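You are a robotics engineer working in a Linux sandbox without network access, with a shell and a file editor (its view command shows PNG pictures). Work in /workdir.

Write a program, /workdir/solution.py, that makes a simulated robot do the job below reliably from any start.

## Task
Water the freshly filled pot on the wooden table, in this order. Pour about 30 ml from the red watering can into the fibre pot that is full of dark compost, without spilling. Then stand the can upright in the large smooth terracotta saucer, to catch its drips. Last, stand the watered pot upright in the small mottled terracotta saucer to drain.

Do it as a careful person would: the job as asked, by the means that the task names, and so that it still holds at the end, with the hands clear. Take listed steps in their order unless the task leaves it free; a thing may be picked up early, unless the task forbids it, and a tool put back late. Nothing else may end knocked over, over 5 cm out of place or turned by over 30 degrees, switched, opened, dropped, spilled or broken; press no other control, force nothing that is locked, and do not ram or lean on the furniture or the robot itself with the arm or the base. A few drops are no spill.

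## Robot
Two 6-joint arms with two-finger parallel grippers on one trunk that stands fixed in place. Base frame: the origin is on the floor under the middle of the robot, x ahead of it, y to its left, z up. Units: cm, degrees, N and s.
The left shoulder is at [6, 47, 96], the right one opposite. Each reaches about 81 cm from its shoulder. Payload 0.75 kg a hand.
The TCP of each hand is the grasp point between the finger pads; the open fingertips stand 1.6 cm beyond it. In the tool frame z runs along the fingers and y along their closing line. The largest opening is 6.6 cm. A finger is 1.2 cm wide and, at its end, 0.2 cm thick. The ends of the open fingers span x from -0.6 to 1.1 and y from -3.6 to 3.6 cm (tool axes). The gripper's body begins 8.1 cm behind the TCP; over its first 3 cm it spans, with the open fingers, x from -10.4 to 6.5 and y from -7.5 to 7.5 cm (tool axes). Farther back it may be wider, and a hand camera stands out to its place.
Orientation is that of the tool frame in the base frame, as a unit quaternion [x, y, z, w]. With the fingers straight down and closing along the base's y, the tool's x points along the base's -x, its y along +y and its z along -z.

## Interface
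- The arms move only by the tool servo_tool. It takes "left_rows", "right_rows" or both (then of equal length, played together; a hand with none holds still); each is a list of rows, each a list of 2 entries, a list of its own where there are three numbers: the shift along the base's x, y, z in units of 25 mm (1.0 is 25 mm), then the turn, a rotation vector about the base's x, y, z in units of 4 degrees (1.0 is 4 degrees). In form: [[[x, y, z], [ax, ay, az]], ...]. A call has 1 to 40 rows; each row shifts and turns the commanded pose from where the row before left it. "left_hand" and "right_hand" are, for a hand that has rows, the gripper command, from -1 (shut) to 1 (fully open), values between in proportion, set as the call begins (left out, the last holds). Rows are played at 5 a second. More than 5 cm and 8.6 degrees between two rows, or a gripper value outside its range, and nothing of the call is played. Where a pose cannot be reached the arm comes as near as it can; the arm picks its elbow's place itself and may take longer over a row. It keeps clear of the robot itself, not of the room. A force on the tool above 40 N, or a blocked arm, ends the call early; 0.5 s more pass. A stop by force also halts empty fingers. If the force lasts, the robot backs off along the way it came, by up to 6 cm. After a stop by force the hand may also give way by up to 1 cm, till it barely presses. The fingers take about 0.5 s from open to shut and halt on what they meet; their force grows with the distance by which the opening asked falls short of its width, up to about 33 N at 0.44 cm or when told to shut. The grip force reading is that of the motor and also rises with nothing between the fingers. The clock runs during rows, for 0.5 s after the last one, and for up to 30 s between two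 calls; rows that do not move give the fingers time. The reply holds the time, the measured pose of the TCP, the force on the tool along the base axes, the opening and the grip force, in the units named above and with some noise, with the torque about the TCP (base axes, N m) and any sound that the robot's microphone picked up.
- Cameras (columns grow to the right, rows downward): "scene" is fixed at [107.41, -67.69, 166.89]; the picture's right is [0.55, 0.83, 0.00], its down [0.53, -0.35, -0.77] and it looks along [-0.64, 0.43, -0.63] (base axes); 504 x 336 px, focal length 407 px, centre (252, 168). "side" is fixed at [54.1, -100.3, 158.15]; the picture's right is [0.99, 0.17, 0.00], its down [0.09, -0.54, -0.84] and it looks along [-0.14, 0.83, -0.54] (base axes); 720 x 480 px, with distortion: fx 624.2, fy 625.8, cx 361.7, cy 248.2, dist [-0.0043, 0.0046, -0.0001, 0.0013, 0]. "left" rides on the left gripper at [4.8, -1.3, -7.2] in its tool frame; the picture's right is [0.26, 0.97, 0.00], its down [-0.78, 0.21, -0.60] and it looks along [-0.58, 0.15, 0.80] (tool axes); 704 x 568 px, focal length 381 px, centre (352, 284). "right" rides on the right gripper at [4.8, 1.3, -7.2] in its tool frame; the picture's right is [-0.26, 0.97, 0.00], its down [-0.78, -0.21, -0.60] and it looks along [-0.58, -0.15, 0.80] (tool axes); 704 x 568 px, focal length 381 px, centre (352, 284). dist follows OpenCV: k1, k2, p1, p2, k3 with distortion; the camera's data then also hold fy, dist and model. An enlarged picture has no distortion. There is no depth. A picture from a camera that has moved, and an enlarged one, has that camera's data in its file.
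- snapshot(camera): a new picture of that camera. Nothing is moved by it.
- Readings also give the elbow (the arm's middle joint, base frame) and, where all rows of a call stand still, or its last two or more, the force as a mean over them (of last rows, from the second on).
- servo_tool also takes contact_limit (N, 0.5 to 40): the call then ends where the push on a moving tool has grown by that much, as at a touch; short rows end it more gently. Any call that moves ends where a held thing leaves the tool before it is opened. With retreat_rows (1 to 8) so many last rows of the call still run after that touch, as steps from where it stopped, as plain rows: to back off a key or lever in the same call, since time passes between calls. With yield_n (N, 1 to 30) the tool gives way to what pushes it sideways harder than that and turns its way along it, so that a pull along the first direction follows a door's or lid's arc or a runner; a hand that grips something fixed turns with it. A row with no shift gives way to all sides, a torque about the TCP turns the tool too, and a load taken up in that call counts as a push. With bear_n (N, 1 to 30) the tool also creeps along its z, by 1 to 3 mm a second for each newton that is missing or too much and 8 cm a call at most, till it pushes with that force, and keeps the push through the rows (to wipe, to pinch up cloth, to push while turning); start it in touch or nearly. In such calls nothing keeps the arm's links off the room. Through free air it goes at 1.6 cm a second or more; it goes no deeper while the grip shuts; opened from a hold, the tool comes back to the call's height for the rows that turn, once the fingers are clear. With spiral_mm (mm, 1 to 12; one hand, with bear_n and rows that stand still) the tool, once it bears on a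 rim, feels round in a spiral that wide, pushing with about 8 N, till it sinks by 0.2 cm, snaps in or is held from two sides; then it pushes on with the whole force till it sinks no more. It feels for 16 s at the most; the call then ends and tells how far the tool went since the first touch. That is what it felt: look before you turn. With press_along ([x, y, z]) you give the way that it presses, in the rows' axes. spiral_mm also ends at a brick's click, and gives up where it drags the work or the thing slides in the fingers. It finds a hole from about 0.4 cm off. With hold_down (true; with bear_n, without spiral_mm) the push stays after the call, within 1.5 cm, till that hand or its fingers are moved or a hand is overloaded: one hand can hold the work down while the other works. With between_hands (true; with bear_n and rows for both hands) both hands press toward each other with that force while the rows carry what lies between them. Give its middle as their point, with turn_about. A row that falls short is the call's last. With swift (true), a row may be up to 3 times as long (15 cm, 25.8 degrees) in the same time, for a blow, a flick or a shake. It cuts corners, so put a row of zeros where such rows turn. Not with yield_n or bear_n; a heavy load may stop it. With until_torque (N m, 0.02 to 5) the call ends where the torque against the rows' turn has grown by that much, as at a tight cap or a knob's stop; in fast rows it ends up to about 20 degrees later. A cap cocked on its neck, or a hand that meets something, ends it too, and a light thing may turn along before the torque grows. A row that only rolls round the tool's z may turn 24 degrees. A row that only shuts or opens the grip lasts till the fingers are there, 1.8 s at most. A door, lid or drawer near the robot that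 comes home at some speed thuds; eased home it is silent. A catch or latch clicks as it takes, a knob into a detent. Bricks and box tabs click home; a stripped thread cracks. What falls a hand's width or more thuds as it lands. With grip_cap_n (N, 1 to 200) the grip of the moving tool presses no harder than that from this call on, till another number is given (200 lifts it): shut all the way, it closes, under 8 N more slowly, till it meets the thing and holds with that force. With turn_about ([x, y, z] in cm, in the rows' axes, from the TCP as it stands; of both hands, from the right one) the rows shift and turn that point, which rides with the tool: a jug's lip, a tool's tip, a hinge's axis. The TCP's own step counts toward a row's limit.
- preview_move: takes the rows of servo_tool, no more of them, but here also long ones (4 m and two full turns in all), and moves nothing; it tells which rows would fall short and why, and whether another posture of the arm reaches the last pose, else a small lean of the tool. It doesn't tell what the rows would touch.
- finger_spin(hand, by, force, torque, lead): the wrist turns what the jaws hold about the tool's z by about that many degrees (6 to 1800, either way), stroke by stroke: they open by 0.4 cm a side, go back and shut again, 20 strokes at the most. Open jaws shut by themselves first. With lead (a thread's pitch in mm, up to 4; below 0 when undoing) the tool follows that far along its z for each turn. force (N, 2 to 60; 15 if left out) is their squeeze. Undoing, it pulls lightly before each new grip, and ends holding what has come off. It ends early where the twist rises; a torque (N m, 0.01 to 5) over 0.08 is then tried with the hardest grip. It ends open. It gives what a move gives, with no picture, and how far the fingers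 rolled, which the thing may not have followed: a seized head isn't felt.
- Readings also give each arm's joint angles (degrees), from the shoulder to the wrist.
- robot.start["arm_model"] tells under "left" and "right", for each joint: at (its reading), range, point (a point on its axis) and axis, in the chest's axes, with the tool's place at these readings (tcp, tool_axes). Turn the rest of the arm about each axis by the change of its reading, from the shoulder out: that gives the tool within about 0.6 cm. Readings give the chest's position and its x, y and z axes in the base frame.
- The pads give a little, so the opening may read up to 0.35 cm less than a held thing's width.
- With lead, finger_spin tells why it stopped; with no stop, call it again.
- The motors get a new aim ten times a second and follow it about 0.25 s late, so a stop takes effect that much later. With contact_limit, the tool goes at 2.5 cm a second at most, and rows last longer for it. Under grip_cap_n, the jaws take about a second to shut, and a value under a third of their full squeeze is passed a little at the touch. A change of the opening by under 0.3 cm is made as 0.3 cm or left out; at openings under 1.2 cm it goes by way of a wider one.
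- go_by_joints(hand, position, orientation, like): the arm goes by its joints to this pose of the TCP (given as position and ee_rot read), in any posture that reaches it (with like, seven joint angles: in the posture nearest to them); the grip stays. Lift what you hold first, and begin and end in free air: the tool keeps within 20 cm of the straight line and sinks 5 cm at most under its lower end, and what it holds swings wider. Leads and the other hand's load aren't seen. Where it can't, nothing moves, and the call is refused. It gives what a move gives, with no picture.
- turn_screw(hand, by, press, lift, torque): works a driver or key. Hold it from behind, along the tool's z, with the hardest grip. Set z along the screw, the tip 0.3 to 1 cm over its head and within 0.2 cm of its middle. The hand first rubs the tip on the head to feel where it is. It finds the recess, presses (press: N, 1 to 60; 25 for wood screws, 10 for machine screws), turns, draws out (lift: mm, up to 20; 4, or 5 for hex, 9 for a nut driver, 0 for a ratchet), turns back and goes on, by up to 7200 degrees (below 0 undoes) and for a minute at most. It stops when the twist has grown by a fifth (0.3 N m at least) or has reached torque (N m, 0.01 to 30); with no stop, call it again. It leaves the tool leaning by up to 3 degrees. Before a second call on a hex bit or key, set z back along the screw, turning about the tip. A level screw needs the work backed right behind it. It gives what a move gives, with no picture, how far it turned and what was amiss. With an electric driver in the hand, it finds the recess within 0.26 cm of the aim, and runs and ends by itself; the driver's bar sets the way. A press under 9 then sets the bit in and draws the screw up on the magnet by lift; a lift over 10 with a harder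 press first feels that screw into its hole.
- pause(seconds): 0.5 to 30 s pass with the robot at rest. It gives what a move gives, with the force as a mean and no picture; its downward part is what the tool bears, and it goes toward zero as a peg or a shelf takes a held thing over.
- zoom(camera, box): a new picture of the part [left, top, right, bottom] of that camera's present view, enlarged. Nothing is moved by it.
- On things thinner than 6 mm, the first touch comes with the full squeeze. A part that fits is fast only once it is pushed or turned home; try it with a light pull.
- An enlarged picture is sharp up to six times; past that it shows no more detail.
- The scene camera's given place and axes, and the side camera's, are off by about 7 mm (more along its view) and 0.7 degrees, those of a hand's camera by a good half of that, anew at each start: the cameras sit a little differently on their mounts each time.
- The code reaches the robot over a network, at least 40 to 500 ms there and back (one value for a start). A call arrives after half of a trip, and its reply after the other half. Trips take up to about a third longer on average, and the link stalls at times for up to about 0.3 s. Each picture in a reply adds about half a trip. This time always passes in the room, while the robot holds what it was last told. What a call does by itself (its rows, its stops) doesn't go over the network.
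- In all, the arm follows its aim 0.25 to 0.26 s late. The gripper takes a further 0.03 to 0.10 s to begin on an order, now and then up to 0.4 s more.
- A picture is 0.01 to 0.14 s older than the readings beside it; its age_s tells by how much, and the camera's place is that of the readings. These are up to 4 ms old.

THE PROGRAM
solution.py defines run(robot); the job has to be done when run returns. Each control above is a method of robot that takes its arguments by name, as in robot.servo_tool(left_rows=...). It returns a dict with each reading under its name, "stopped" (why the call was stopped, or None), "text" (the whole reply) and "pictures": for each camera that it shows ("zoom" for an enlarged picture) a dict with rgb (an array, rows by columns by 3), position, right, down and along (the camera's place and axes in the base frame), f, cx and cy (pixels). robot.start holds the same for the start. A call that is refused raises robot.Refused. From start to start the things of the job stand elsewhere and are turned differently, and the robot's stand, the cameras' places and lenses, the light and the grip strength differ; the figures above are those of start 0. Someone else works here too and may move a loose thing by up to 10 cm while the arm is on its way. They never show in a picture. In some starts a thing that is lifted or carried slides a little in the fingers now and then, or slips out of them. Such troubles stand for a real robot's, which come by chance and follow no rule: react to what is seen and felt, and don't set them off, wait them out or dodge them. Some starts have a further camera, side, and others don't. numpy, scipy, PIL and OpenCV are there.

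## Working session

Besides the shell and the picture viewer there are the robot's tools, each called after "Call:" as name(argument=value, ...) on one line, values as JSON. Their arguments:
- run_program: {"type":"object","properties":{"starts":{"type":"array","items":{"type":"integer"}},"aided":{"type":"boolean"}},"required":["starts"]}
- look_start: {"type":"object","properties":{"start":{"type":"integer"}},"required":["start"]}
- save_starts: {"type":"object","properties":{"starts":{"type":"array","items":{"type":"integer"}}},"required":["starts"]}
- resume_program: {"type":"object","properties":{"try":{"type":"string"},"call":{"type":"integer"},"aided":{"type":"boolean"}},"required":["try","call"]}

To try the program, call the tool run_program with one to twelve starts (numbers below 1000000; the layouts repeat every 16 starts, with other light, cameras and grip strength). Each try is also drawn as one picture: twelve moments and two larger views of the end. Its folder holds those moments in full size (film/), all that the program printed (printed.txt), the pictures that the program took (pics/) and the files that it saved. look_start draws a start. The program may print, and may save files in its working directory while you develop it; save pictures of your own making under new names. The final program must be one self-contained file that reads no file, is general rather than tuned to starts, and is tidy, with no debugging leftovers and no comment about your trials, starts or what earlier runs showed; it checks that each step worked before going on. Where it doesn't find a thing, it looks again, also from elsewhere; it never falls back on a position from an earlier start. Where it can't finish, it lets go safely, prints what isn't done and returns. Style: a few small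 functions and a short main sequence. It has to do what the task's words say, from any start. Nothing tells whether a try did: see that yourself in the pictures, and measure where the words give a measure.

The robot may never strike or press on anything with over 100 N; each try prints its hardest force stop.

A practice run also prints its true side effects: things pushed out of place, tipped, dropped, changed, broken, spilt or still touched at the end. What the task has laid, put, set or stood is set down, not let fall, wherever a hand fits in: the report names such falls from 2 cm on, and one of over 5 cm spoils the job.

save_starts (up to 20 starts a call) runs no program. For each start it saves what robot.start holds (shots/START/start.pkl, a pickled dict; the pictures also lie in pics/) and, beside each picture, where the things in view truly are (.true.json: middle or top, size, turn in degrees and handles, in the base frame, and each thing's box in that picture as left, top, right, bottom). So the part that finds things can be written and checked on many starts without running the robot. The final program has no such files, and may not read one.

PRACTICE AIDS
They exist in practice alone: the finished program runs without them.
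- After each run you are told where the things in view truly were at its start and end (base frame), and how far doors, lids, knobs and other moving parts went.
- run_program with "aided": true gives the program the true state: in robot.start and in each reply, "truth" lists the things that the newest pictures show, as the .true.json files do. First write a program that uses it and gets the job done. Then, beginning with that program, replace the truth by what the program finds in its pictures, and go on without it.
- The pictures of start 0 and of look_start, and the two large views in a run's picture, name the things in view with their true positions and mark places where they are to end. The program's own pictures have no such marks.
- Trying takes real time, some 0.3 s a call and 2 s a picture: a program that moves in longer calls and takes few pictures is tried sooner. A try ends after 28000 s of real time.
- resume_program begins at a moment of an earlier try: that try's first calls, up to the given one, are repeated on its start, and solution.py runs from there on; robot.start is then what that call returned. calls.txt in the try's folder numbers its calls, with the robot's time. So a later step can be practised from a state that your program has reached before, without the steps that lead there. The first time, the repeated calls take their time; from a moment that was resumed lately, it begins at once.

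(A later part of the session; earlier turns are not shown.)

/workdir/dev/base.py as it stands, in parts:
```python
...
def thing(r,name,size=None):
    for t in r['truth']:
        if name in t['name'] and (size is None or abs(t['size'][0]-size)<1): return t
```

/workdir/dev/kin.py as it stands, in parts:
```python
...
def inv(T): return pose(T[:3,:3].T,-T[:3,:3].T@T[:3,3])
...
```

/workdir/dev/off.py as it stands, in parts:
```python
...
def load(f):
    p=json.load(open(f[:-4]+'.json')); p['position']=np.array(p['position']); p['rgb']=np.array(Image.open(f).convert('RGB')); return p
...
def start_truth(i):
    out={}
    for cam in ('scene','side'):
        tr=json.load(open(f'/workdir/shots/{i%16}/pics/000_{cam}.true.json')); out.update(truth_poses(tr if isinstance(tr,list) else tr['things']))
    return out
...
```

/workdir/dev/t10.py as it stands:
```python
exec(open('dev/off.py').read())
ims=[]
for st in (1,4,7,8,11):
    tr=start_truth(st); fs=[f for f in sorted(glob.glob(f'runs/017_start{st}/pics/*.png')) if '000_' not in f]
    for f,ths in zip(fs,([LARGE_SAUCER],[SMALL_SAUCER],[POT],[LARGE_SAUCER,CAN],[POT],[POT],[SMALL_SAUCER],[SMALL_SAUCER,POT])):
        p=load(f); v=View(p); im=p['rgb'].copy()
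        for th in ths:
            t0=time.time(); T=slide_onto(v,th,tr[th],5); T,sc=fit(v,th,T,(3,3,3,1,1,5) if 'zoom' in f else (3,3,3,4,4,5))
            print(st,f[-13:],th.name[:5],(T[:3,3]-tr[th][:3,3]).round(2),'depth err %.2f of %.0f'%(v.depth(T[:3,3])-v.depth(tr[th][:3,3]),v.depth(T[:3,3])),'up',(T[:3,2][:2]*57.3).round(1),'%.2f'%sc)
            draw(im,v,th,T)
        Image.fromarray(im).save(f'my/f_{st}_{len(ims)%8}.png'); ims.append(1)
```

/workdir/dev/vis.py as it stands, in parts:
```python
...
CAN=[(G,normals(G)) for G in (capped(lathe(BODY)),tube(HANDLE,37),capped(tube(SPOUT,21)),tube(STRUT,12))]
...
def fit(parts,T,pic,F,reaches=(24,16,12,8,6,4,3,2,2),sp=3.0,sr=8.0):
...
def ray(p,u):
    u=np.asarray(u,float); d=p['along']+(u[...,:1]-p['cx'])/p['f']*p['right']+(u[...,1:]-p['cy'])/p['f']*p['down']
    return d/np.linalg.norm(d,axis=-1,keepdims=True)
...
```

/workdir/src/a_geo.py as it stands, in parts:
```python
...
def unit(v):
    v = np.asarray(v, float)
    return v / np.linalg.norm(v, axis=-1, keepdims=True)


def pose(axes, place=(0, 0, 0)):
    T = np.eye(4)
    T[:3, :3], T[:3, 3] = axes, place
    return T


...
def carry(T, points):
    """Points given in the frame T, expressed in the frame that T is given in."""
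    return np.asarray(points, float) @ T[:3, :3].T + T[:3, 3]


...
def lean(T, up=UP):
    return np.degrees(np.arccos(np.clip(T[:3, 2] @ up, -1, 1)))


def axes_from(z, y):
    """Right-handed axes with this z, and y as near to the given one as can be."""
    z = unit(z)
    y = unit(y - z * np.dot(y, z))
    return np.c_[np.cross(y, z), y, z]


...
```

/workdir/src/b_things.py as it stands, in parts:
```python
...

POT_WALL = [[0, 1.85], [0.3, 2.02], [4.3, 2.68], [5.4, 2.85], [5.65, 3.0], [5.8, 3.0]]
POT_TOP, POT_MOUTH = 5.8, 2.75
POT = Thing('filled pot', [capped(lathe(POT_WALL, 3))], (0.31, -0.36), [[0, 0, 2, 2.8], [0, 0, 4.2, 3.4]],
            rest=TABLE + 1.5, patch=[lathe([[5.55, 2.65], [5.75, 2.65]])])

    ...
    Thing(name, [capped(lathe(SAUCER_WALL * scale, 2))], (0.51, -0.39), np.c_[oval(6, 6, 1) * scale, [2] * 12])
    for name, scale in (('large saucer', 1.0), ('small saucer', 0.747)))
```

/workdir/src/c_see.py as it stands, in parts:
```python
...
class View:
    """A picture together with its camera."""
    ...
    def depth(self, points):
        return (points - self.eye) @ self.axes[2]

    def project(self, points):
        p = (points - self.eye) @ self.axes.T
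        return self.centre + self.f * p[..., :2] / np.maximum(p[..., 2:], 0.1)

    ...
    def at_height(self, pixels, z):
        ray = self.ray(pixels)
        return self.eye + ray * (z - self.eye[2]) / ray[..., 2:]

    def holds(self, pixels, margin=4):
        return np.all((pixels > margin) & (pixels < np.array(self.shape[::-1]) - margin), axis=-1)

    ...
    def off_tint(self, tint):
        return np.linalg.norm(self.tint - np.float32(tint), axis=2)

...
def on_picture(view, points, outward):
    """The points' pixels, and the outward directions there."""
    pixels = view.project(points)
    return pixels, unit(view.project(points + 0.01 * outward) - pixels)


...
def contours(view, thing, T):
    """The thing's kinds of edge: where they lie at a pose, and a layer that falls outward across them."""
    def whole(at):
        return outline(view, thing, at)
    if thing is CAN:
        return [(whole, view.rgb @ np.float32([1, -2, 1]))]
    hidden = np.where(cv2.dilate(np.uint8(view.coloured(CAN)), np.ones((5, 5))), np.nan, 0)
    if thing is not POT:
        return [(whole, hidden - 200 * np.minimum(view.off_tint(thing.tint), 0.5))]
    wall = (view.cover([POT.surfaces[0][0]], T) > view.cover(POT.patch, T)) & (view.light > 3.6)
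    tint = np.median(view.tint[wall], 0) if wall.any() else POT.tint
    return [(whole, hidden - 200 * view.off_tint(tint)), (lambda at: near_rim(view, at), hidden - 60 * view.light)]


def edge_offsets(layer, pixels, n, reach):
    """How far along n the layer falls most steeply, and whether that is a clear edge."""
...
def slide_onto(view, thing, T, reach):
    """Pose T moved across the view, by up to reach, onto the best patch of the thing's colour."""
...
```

View /workdir/my/a.png

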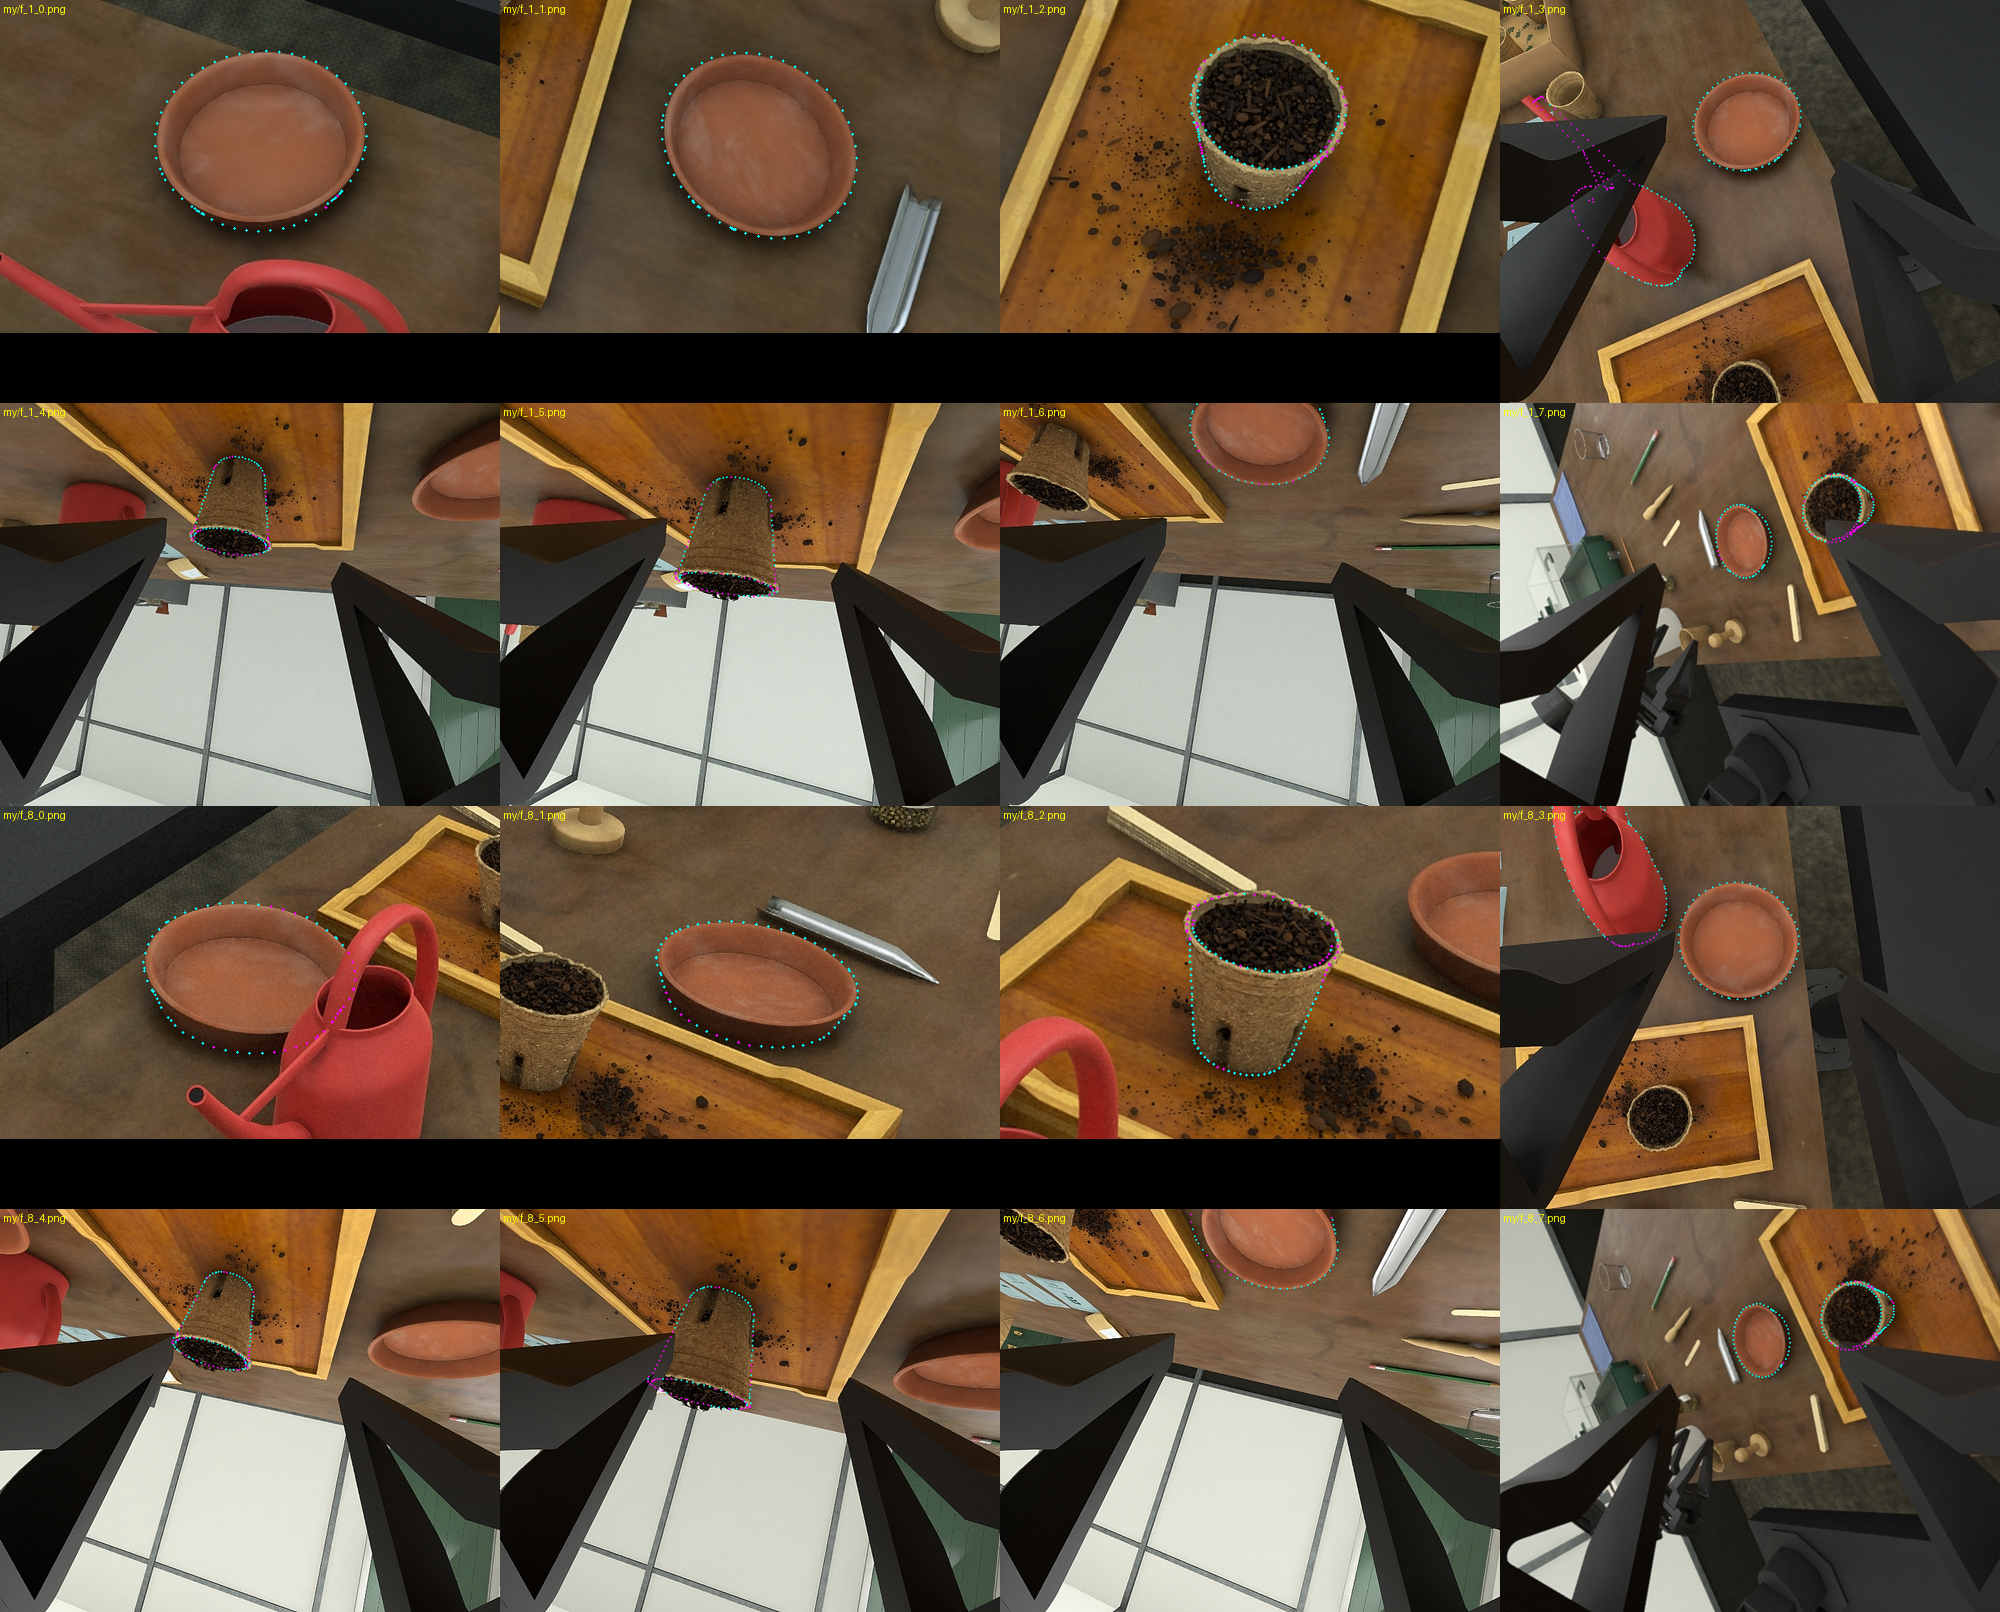

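```bash
cd /workdir; cat > dev/t11.py <<'EOF'
exec(open('dev/off.py').read())
mode=sys.argv[1]
_c=contours
def contours(view,thing,T):
    k=_c(view,thing,T)
    if thing in (LARGE_SAUCER,SMALL_SAUCER) and mode=='lin':
        hidden=k[0][1]*0
        top=cv2.GaussianBlur(cv2.dilate(view.rgb[...,0],np.ones((7,7))),(0,0),3)
        return [(k[0][0],hidden+cv2.GaussianBlur(view.rgb@np.float32([1,-1.6,.4]),(0,0),.7)*200/(top+20))]
    return k
res={}; dep={}
for st in (1,4,7,8,11):
    tr=start_truth(st); fs=[f for f in sorted(glob.glob(f'runs/017_start{st}/pics/*.png')) if '000_' not in f]
    for f,ths in zip(fs,([LARGE_SAUCER],[SMALL_SAUCER],[POT],[LARGE_SAUCER,CAN],[POT],[POT],[SMALL_SAUCER],[SMALL_SAUCER,POT])):
        p=load(f); v=View(p); Ts=[]
        for th in ths:
            T=slide_onto(v,th,tr[th],5); T,sc=fit(v,th,T,(9,9,9,1,1,5) if 'zoom' in f else (3,3,3,6,6,5)); Ts.append(T)
            if 'zoom' in f: dep.setdefault(th.name,[]).append(100*(v.depth(T[:3,3])/v.depth(tr[th][:3,3])-1))
            for j,(where,layer) in enumerate(contours(v,th,T)):
                X,o=where(T); u,n=on_picture(v,X,o); d,ok=edge_offsets(layer,u,n,4); z=carry(inv(T),X)[:,2]
                res.setdefault((th.name,j),[]).append(np.c_[z,d*v.depth(X)/v.f,(o@T[:3,2])][ok&v.holds(u)])
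        if len(ths)==2:
            a,b=ths; D=carry(inv(Ts[0]),Ts[1][:3,3]); D0=tr[b][:3,3]-tr[a][:3,3]
            print(st,a.name,b.name,'dist err %.2f dz err %.2f'%(np.linalg.norm(D)-np.linalg.norm(D0),D[2]-D0[2]),'tilt diff %.1f'%lean(Ts[0],Ts[1][:3,2]),'depth diff %.2f'%((v.depth(Ts[0][:3,3])-v.depth(tr[a][:3,3]))-(v.depth(Ts[1][:3,3])-v.depth(tr[b][:3,3]))))
for k,x in dep.items(): print(k,np.round(x,1),np.mean(x).round(2))
for k,x in res.items():
    if 'can' in k[0]: continue
    x=np.concatenate(x); zs=np.unique((x[:,0]*4).round()/4)
    print(k,' '.join('%.2f:%+.2f(%d)'%(z,np.median(x[m,1]),m.sum()) for z in zs if (m:=abs(x[:,0]-z)<.125).sum()>8))
EOF
python3 dev/t11.py log; python3 dev/t11.py lin
```

```text
1 large saucer watering can dist err -0.12 dz err -1.31 tilt diff 1.4 depth diff -2.26
1 small saucer filled pot dist err -0.14 dz err 1.05 tilt diff 0.6 depth diff -0.31
4 large saucer watering can dist err 0.04 dz err -0.40 tilt diff 1.5 depth diff -0.39
4 small saucer filled pot dist err -0.47 dz err 0.27 tilt diff 1.8 depth diff -0.11
7 large saucer watering can dist err -0.10 dz err -0.01 tilt diff 1.6 depth diff -0.95
7 small saucer filled pot dist err -0.09 dz err -2.63 tilt diff 9.1 depth diff -0.59
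8 large saucer watering can dist err -0.01 dz err -1.04 tilt diff 2.3 depth diff 0.33
8 small saucer filled pot dist err -0.16 dz err 1.02 tilt diff 0.8 depth diff 0.46
11 large saucer watering can dist err -0.07 dz err -0.11 tilt diff 1.6 depth diff -2.25
11 small saucer filled pot dist err -0.34 dz err 0.52 tilt diff 1.6 depth diff -0.19
large saucer [-0.5 -1.5 -1.7 -0.3 -1.9] -1.17
small saucer [-1.6 -1.5 -2.1 -1.3 -1.4] -1.59
filled pot [-5.  -3.3 -4.5 -1.3 -2.7] -3.38
('large saucer', 0) 0.00:+0.09(9) 0.25:+0.02(25) 0.50:+0.01(50) 1.00:+0.02(14) 1.50:+0.02(14) 2.00:+0.01(31) 2.25:-0.00(50) 2.50:-0.01(169) 2.75:+0.00(235)
('small saucer', 0) 0.00:+0.00(60) 0.25:+0.01(80) 0.50:+0.00(43) 1.00:+0.01(23) 1.25:+0.01(31) 1.50:+0.00(10) 1.75:+0.00(95) 2.00:-0.00(473)
('filled pot', 0) -0.00:-0.01(224) 0.25:-0.01(126) 0.50:-0.00(117) 1.00:-0.00(40) 1.25:-0.00(39) 1.50:-0.02(40) 1.75:-0.03(40) 2.25:-0.02(38) 2.50:-0.03(38) 2.75:-0.04(38) 3.00:-0.02(36) 3.50:-0.02(35) 3.75:-0.01(34) 4.00:+0.00(37) 4.25:+0.02(35) 4.50:+0.08(31) 4.75:+0.06(28) 5.25:+0.13(37) 5.50:+0.11(26) 5.75:+0.01(570)
('filled pot', 1) 5.75:+0.00(554)
1 large saucer watering can dist err 0.01 dz err -0.89 tilt diff 1.3 depth diff -1.77
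1 small saucer filled pot dist err 0.56 dz err 1.87 tilt diff 0.9 depth diff 0.59
4 large saucer watering can dist err -0.03 dz err 0.02 tilt diff 1.0 depth diff 0.27
4 small saucer filled pot dist err 0.29 dz err 1.92 tilt diff 1.8 depth diff 0.79
7 large saucer watering can dist err -0.11 dz err 0.24 tilt diff 1.2 depth diff -0.56
7 small saucer filled pot dist err 0.46 dz err 1.26 tilt diff 1.2 depth diff 0.24
8 large saucer watering can dist err -0.07 dz err -0.73 tilt diff 2.5 depth diff 0.66
8 small saucer filled pot dist err 0.45 dz err 1.79 tilt diff 0.6 depth diff 1.23
11 large saucer watering can dist err -0.06 dz err 0.22 tilt diff 1.4 depth diff -1.78
11 small saucer filled pot dist err 0.32 dz err 1.26 tilt diff 1.5 depth diff 0.65
large saucer [ 0.2 -0.5 -0.8 -1.6 -0.8] -0.71
small saucer [-0.8 -0.9 -1.5 -0.9 -0.7] -0.93
filled pot [-5.  -3.3 -4.5 -1.3 -2.7] -3.38
('large saucer', 0) 0.25:+0.04(22) 0.50:-0.01(33) 1.00:+0.02(11) 1.50:+0.02(13) 2.00:+0.01(30) 2.25:+0.00(34) 2.50:-0.01(164) 2.75:+0.00(231)
('small saucer', 0) 0.00:+0.00(55) 0.25:+0.02(57) 0.50:-0.02(38) 1.00:+0.01(20) 1.25:+0.00(27) 1.50:+0.00(13) 1.75:-0.00(91) 2.00:-0.00(457)
('filled pot', 0) -0.00:-0.01(224) 0.25:-0.01(126) 0.50:-0.00(117) 1.00:-0.00(40) 1.25:-0.00(39) 1.50:-0.02(40) 1.75:-0.03(40) 2.25:-0.02(38) 2.50:-0.03(38) 2.75:-0.04(38) 3.00:-0.02(36) 3.50:-0.02(35) 3.75:-0.01(34) 4.00:+0.00(37) 4.25:+0.02(35) 4.50:+0.08(31) 4.75:+0.06(28) 5.25:+0.13(37) 5.50:+0.11(26) 5.75:+0.01(570)
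('filled pot', 1) 5.75:+0.00(554)
```

```bash
cd /workdir; python3 - <<'EOF'
import re
s=open('src/b_things.py').read()
s=s.replace("POT_WALL = [[0, 1.85], [0.3, 2.02], [4.3, 2.68], [5.4, 2.85], [5.65, 3.0], [5.8, 3.0]]\nPOT_TOP, POT_MOUTH = 5.8, 2.75","POT_WALL = [[0, 1.88], [0.3, 2.05], [4.2, 2.69], [4.6, 2.85], [5.4, 3.02], [5.7, 3.12], [5.9, 3.1]]\nPOT_TOP, POT_MOUTH = 5.85, 2.84")
s=s.replace("[[5.55, 2.65], [5.75, 2.65]]","[[5.6, 2.7], [5.8, 2.7]]").replace("('large saucer', 1.0), ('small saucer', 0.747)","('large saucer', 1.004), ('small saucer', 0.752)")
open('src/b_things.py','w').write(s)
s=open('src/c_see.py').read()
s=s.replace("""        return [(whole, hidden - 200 * np.minimum(view.off_tint(thing.tint), 0.5))]
""","""        shine = cv2.GaussianBlur(cv2.dilate(view.rgb[..., 0], np.ones((7, 7))), (0, 0), 3) + 20
        return [(whole, hidden + cv2.GaussianBlur(view.rgb @ np.float32([200, -320, 80]), (0, 0), 0.7) / shine)]
""")
open('src/c_see.py','w').write(s)
EOF
python3 dev/t11.py log; python3 dev/t10.py | grep fille
cat > dev/t12.py <<'EOF'
exec(open('dev/off.py').read())
ims=[]
for st in (1,4,7,8,11):
    f=sorted(glob.glob(f'runs/017_start{st}/pics/*left.png'))[2]; im=load(f)['rgb']
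    a=cv2.resize(im[135:235,170:270],None,fx=4,fy=4,interpolation=cv2.INTER_CUBIC); b=cv2.resize(im[205:305,440:540],None,fx=4,fy=4,interpolation=cv2.INTER_CUBIC)
    c=np.vstack([a,b]); ims.append((255*(c/255)**.6).astype(np.uint8))
Image.fromarray(np.hstack(ims)).save('my/a.png')
EOF
python3 dev/t12.py
```

```text
1 large saucer watering can dist err 0.05 dz err -0.75 tilt diff 1.3 depth diff -1.61
1 small saucer filled pot dist err 0.40 dz err 1.26 tilt diff 1.4 depth diff 0.13
4 large saucer watering can dist err -0.04 dz err 0.16 tilt diff 1.0 depth diff 0.44
4 small saucer filled pot dist err 0.25 dz err 1.42 tilt diff 2.9 depth diff 0.46
7 large saucer watering can dist err -0.11 dz err 0.38 tilt diff 1.2 depth diff -0.41
7 small saucer filled pot dist err 0.34 dz err 0.77 tilt diff 0.8 depth diff -0.12
8 large saucer watering can dist err -0.09 dz err -0.58 tilt diff 2.5 depth diff 0.81
8 small saucer filled pot dist err 0.35 dz err 1.32 tilt diff 1.0 depth diff 0.91
11 large saucer watering can dist err -0.06 dz err 0.34 tilt diff 1.3 depth diff -1.63
11 small saucer filled pot dist err 0.16 dz err 0.64 tilt diff 1.2 depth diff 0.20
large saucer [ 0.6 -0.1 -0.4 -1.2 -0.4] -0.31
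small saucer [-0.1 -0.2 -0.8 -0.2 -0. ] -0.27
filled pot [-2.2 -1.5 -1.9  0.2 -0.4] -1.16
('large saucer', 0) 0.25:+0.04(22) 0.50:-0.01(33) 1.00:+0.02(11) 1.50:+0.02(13) 2.00:+0.01(30) 2.25:+0.01(29) 2.50:-0.01(157) 2.75:+0.00(244)
('small saucer', 0) 0.00:+0.00(55) 0.25:+0.02(57) 0.50:-0.02(38) 1.00:+0.01(20) 1.25:+0.00(25) 1.50:+0.00(15) 1.75:-0.00(86) 2.00:-0.00(462)
('filled pot', 0) -0.00:-0.00(230) 0.25:-0.00(134) 0.50:-0.00(79) 1.00:+0.00(40) 1.25:+0.01(40) 1.50:+0.02(39) 2.00:-0.02(39) 2.25:-0.00(38) 2.50:-0.02(38) 3.00:-0.02(38) 3.25:+0.00(36) 3.50:+0.02(33) 4.00:+0.03(31) 4.25:-0.01(46) 4.50:-0.02(61) 4.75:-0.00(62) 5.25:+0.04(51) 5.50:+0.03(67) 5.75:+0.02(257) 6.00:-0.01(290)
('filled pot', 1) 5.75:+0.00(553)
1 /003_zoom.png fille [-0.11  0.11  2.77] depth err -2.19 of 100 up [0.9 0.3] 0.90
1 /009_left.png fille [-0.31 -1.02 -0.34] depth err 0.02 of 22 up [2.  3.8] 0.70
1 /011_left.png fille [-0.45 -0.67 -0.28] depth err -0.21 of 17 up [0.8 3.9] 0.71
1 016_right.png fille [-0.66  1.06  0.92] depth err 0.28 of 30 up [ 3.  -3.7] 0.60
4 /003_zoom.png fille [-0.74 -1.78  0.76] depth err -1.82 of 128 up [ 0.1 -0.9] 0.77
4 /009_left.png fille [ 0.32 -0.82  0.08] depth err 0.53 of 22 up [-1.4 -3.3] 0.70
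4 /011_left.png fille [-0.01 -0.86  0.15] depth err 0.22 of 18 up [-2.3 -2.7] 0.71
4 016_right.png fille [-1.32 -0.43  0.67] depth err -0.92 of 27 up [ 2.2 -1.5] 0.60
7 /003_zoom.png fille [ 1.2  -0.12  2.24] depth err -2.28 of 121 up [ 0.5 -1.4] 0.92
7 /009_left.png fille [ 0.11  0.11 -0.01] depth err 0.08 of 22 up [1.6 0.4] 0.64
7 /011_left.png fille [0.06 0.09 0.16] depth err 0.01 of 18 up [0.6 0.6] 0.75
7 016_right.png fille [-0.22  2.24  2.23] depth err 0.27 of 31 up [-1.2 -3.1] 0.67
8 /003_zoom.png fille [ 0.28 -0.13 -0.74] depth err 0.11 of 117 up [0.1 0.1] 0.76
8 /009_left.png fille [-0.04 -1.69  0.35] depth err 0.39 of 22 up [-2.5 -2.8] 0.64
8 /012_left.png fille [-0.61 -1.47  0.31] depth err -0.21 of 17 up [-3.3 -1.9] 0.56
8 017_right.png fille [-0.34 -0.82 -0.11] depth err -0.55 of 29 up [ 1.6 -0. ] 0.74
11 /003_zoom.png fille [-0.14 -1.26  0.26] depth err -0.45 of 107 up [ 0.6 -0.3] 0.87
11 /009_left.png fille [ 0.18  1.42 -1.17] depth err -0.09 of 22 up [5.2 5.7] 0.72
11 /011_left.png fille [ 0.45  1.66 -0.76] depth err 0.06 of 18 up [4.6 5.3] 0.68
11 016_right.png fille [-0.94 -0.62  0.86] depth err -0.98 of 29 up [ 3.5 -2.2] 0.64
```

View /workdir/my/a.png

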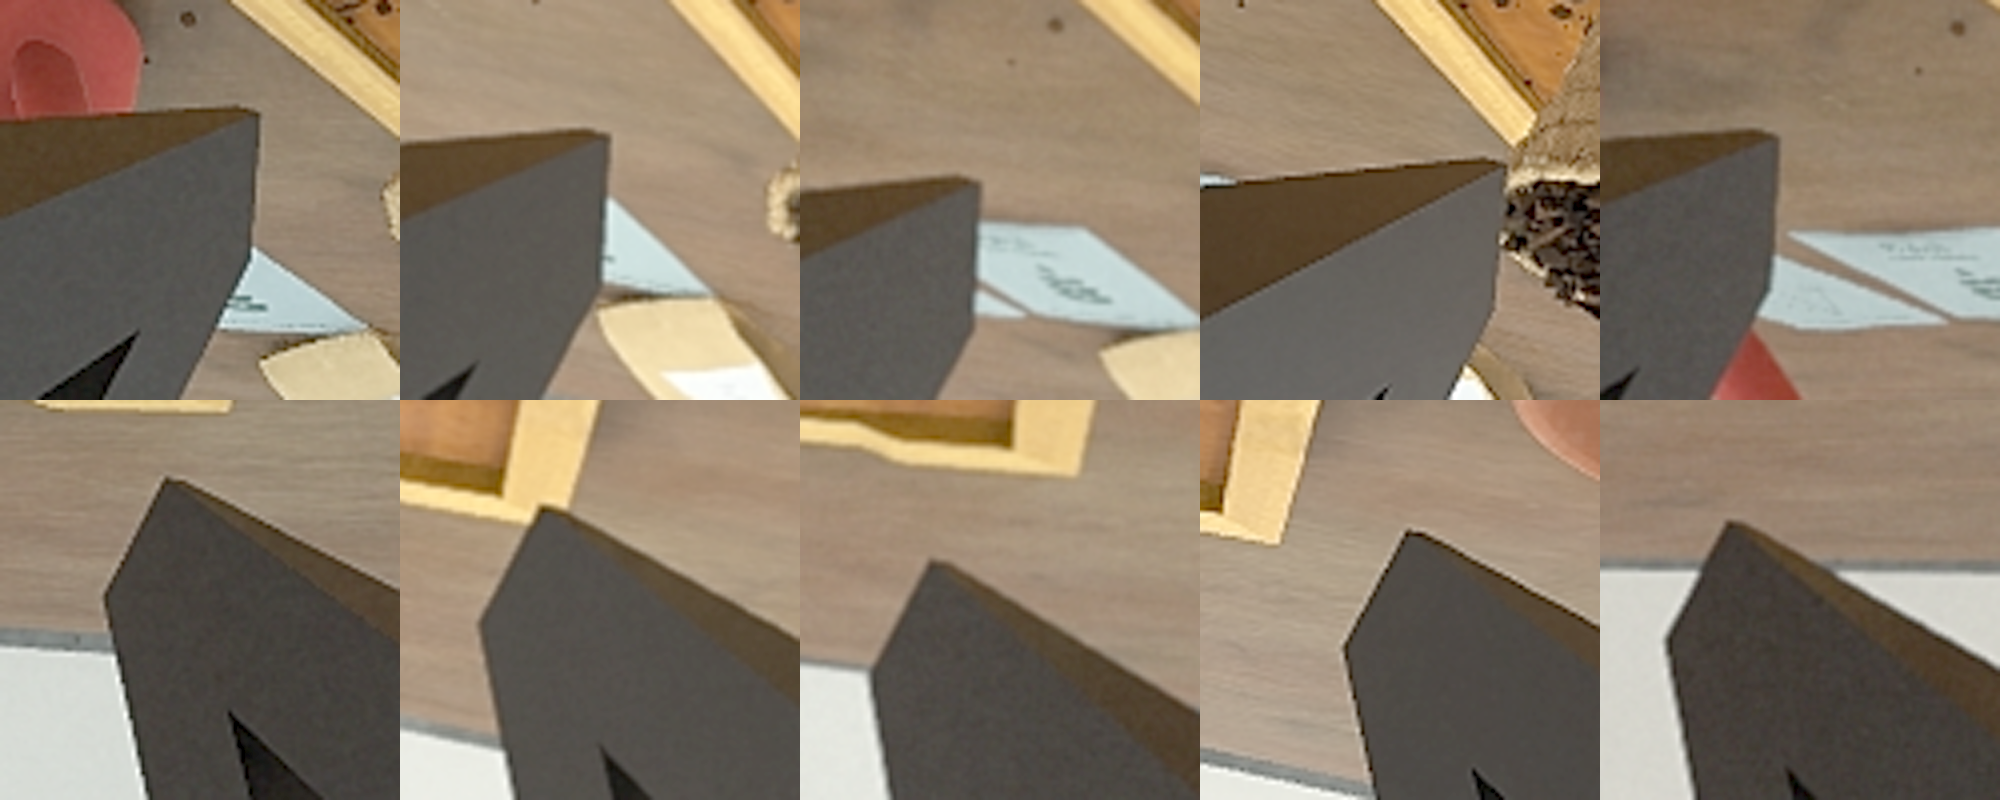

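```bash
cd /workdir; cat > dev/t13.py <<'EOF'
exec(open('dev/off.py').read())
CAM=pose(axes_from([-0.58,0.15,0.80],np.array([-0.78,0.21,-0.60])),[4.8,-1.3,-7.2])
pic={'position':CAM[:3,3],'right':CAM[:3,0],'down':CAM[:3,1],'along':CAM[:3,2],'f':381.3,'cx':352,'cy':284,'rgb':np.zeros((568,704,3))}
v=View(pic)
for s in (-1,1): print(v.project(np.array([[.6,3.3*s,1.6],[-.6,3.3*s,1.6],[.6,3.5*s,1.6]])))
obs=np.array([[[234.8,163.8],[233,199],[482,224.5],[466,254]],[[222.5,168.8],[220.5,206],[475,231.5],[460,261]],[[215,180.5],[213.5,217.5],[473,245],[458,273]],[[246.5,175.5],[243.5,213],[492.5,237.5],[476,267]],[[214.5,169.3],[212.5,207],[473,235],[456.5,265]]])
print(obs.mean(0)); print(v.at_height(obs.mean(0),1.6))
m=obs.mean(0)
# lower inner edges lie in y=+-3.3
for B,d,s in ((m[1],[-72,138],-1),(m[3],[30,175],1)):
    u=B+unit(d)*60; r=v.ray(u); print(v.eye+r*(3.3*s-v.eye[1])/r[1])
for A,d,s in ((m[0]+[-4,-1.5],[-190,14],-1),(m[2]+[4,1],[200,110],1)):
    u=A+unit(d)*60; r=v.ray(u); print([ (v.eye+r*(z-v.eye[2])/r[2]).round(2) for z in (1,0,-1)])
import pickle
st=pickle.load(open('shots/3/start.pkl','rb'))
for h in ('left','right'):
    T=pose(Rotation.from_quat(st[h+'_ee_rot']).as_matrix(),st[h+'_position']); p=st['pictures'][h]
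    C=inv(T)@pose(np.array([p['right'],p['down'],p['along']]).T,p['position']); print(C.round(3))
print(st.keys())
EOF
python3 dev/t13.py
```

```text
[[228.71 182.47]
 [225.52 225.44]
 [220.25 180.4 ]]
[[479.85 243.85]
 [460.86 278.96]
 [486.7  245.52]]
[[226.66 171.58]
 [224.6  208.5 ]
 [479.1  234.7 ]
 [463.3  264.  ]]
[[ 0.86 -3.37  1.6 ]
 [-0.12 -3.35  1.6 ]
 [ 0.85  3.16  1.6 ]
 [-0.11  3.15  1.6 ]]
[-0.21 -3.3  -0.67]
[-0.75  3.3  -0.09]
[array([ 0.7 , -4.59,  1.  ]), array([ 1.2 , -4.19, -0.  ]), array([ 1.7 , -3.79, -1.  ])]
[array([0.69, 4.65, 1.  ]), array([1.19, 3.93, 0.  ]), array([ 1.69,  3.2 , -1.  ])]
[[ 0.26 -0.78 -0.58  4.81]
 [ 0.97  0.2   0.15 -1.34]
 [-0.   -0.6   0.8  -7.21]
 [ 0.    0.    0.    1.  ]]
[[-0.26 -0.78 -0.58  4.9 ]
 [ 0.97 -0.21 -0.15  1.14]
 [-0.   -0.6   0.8  -7.23]
 [ 0.    0.    0.    1.  ]]
dict_keys(['stopped', 'text', 'time', 'left_position', 'left_ee_rot', 'left_force', 'left_wrist_torque', 'left_grip_width', 'left_grasp_force', 'left_joint angles', 'left_elbow', 'right_position', 'right_ee_rot', 'right_force', 'right_wrist_torque', 'right_grip_width', 'right_grasp_force', 'right_joint angles', 'right_elbow', 'chest position', 'chest axes', 'pictures', 'arm_model'])
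```

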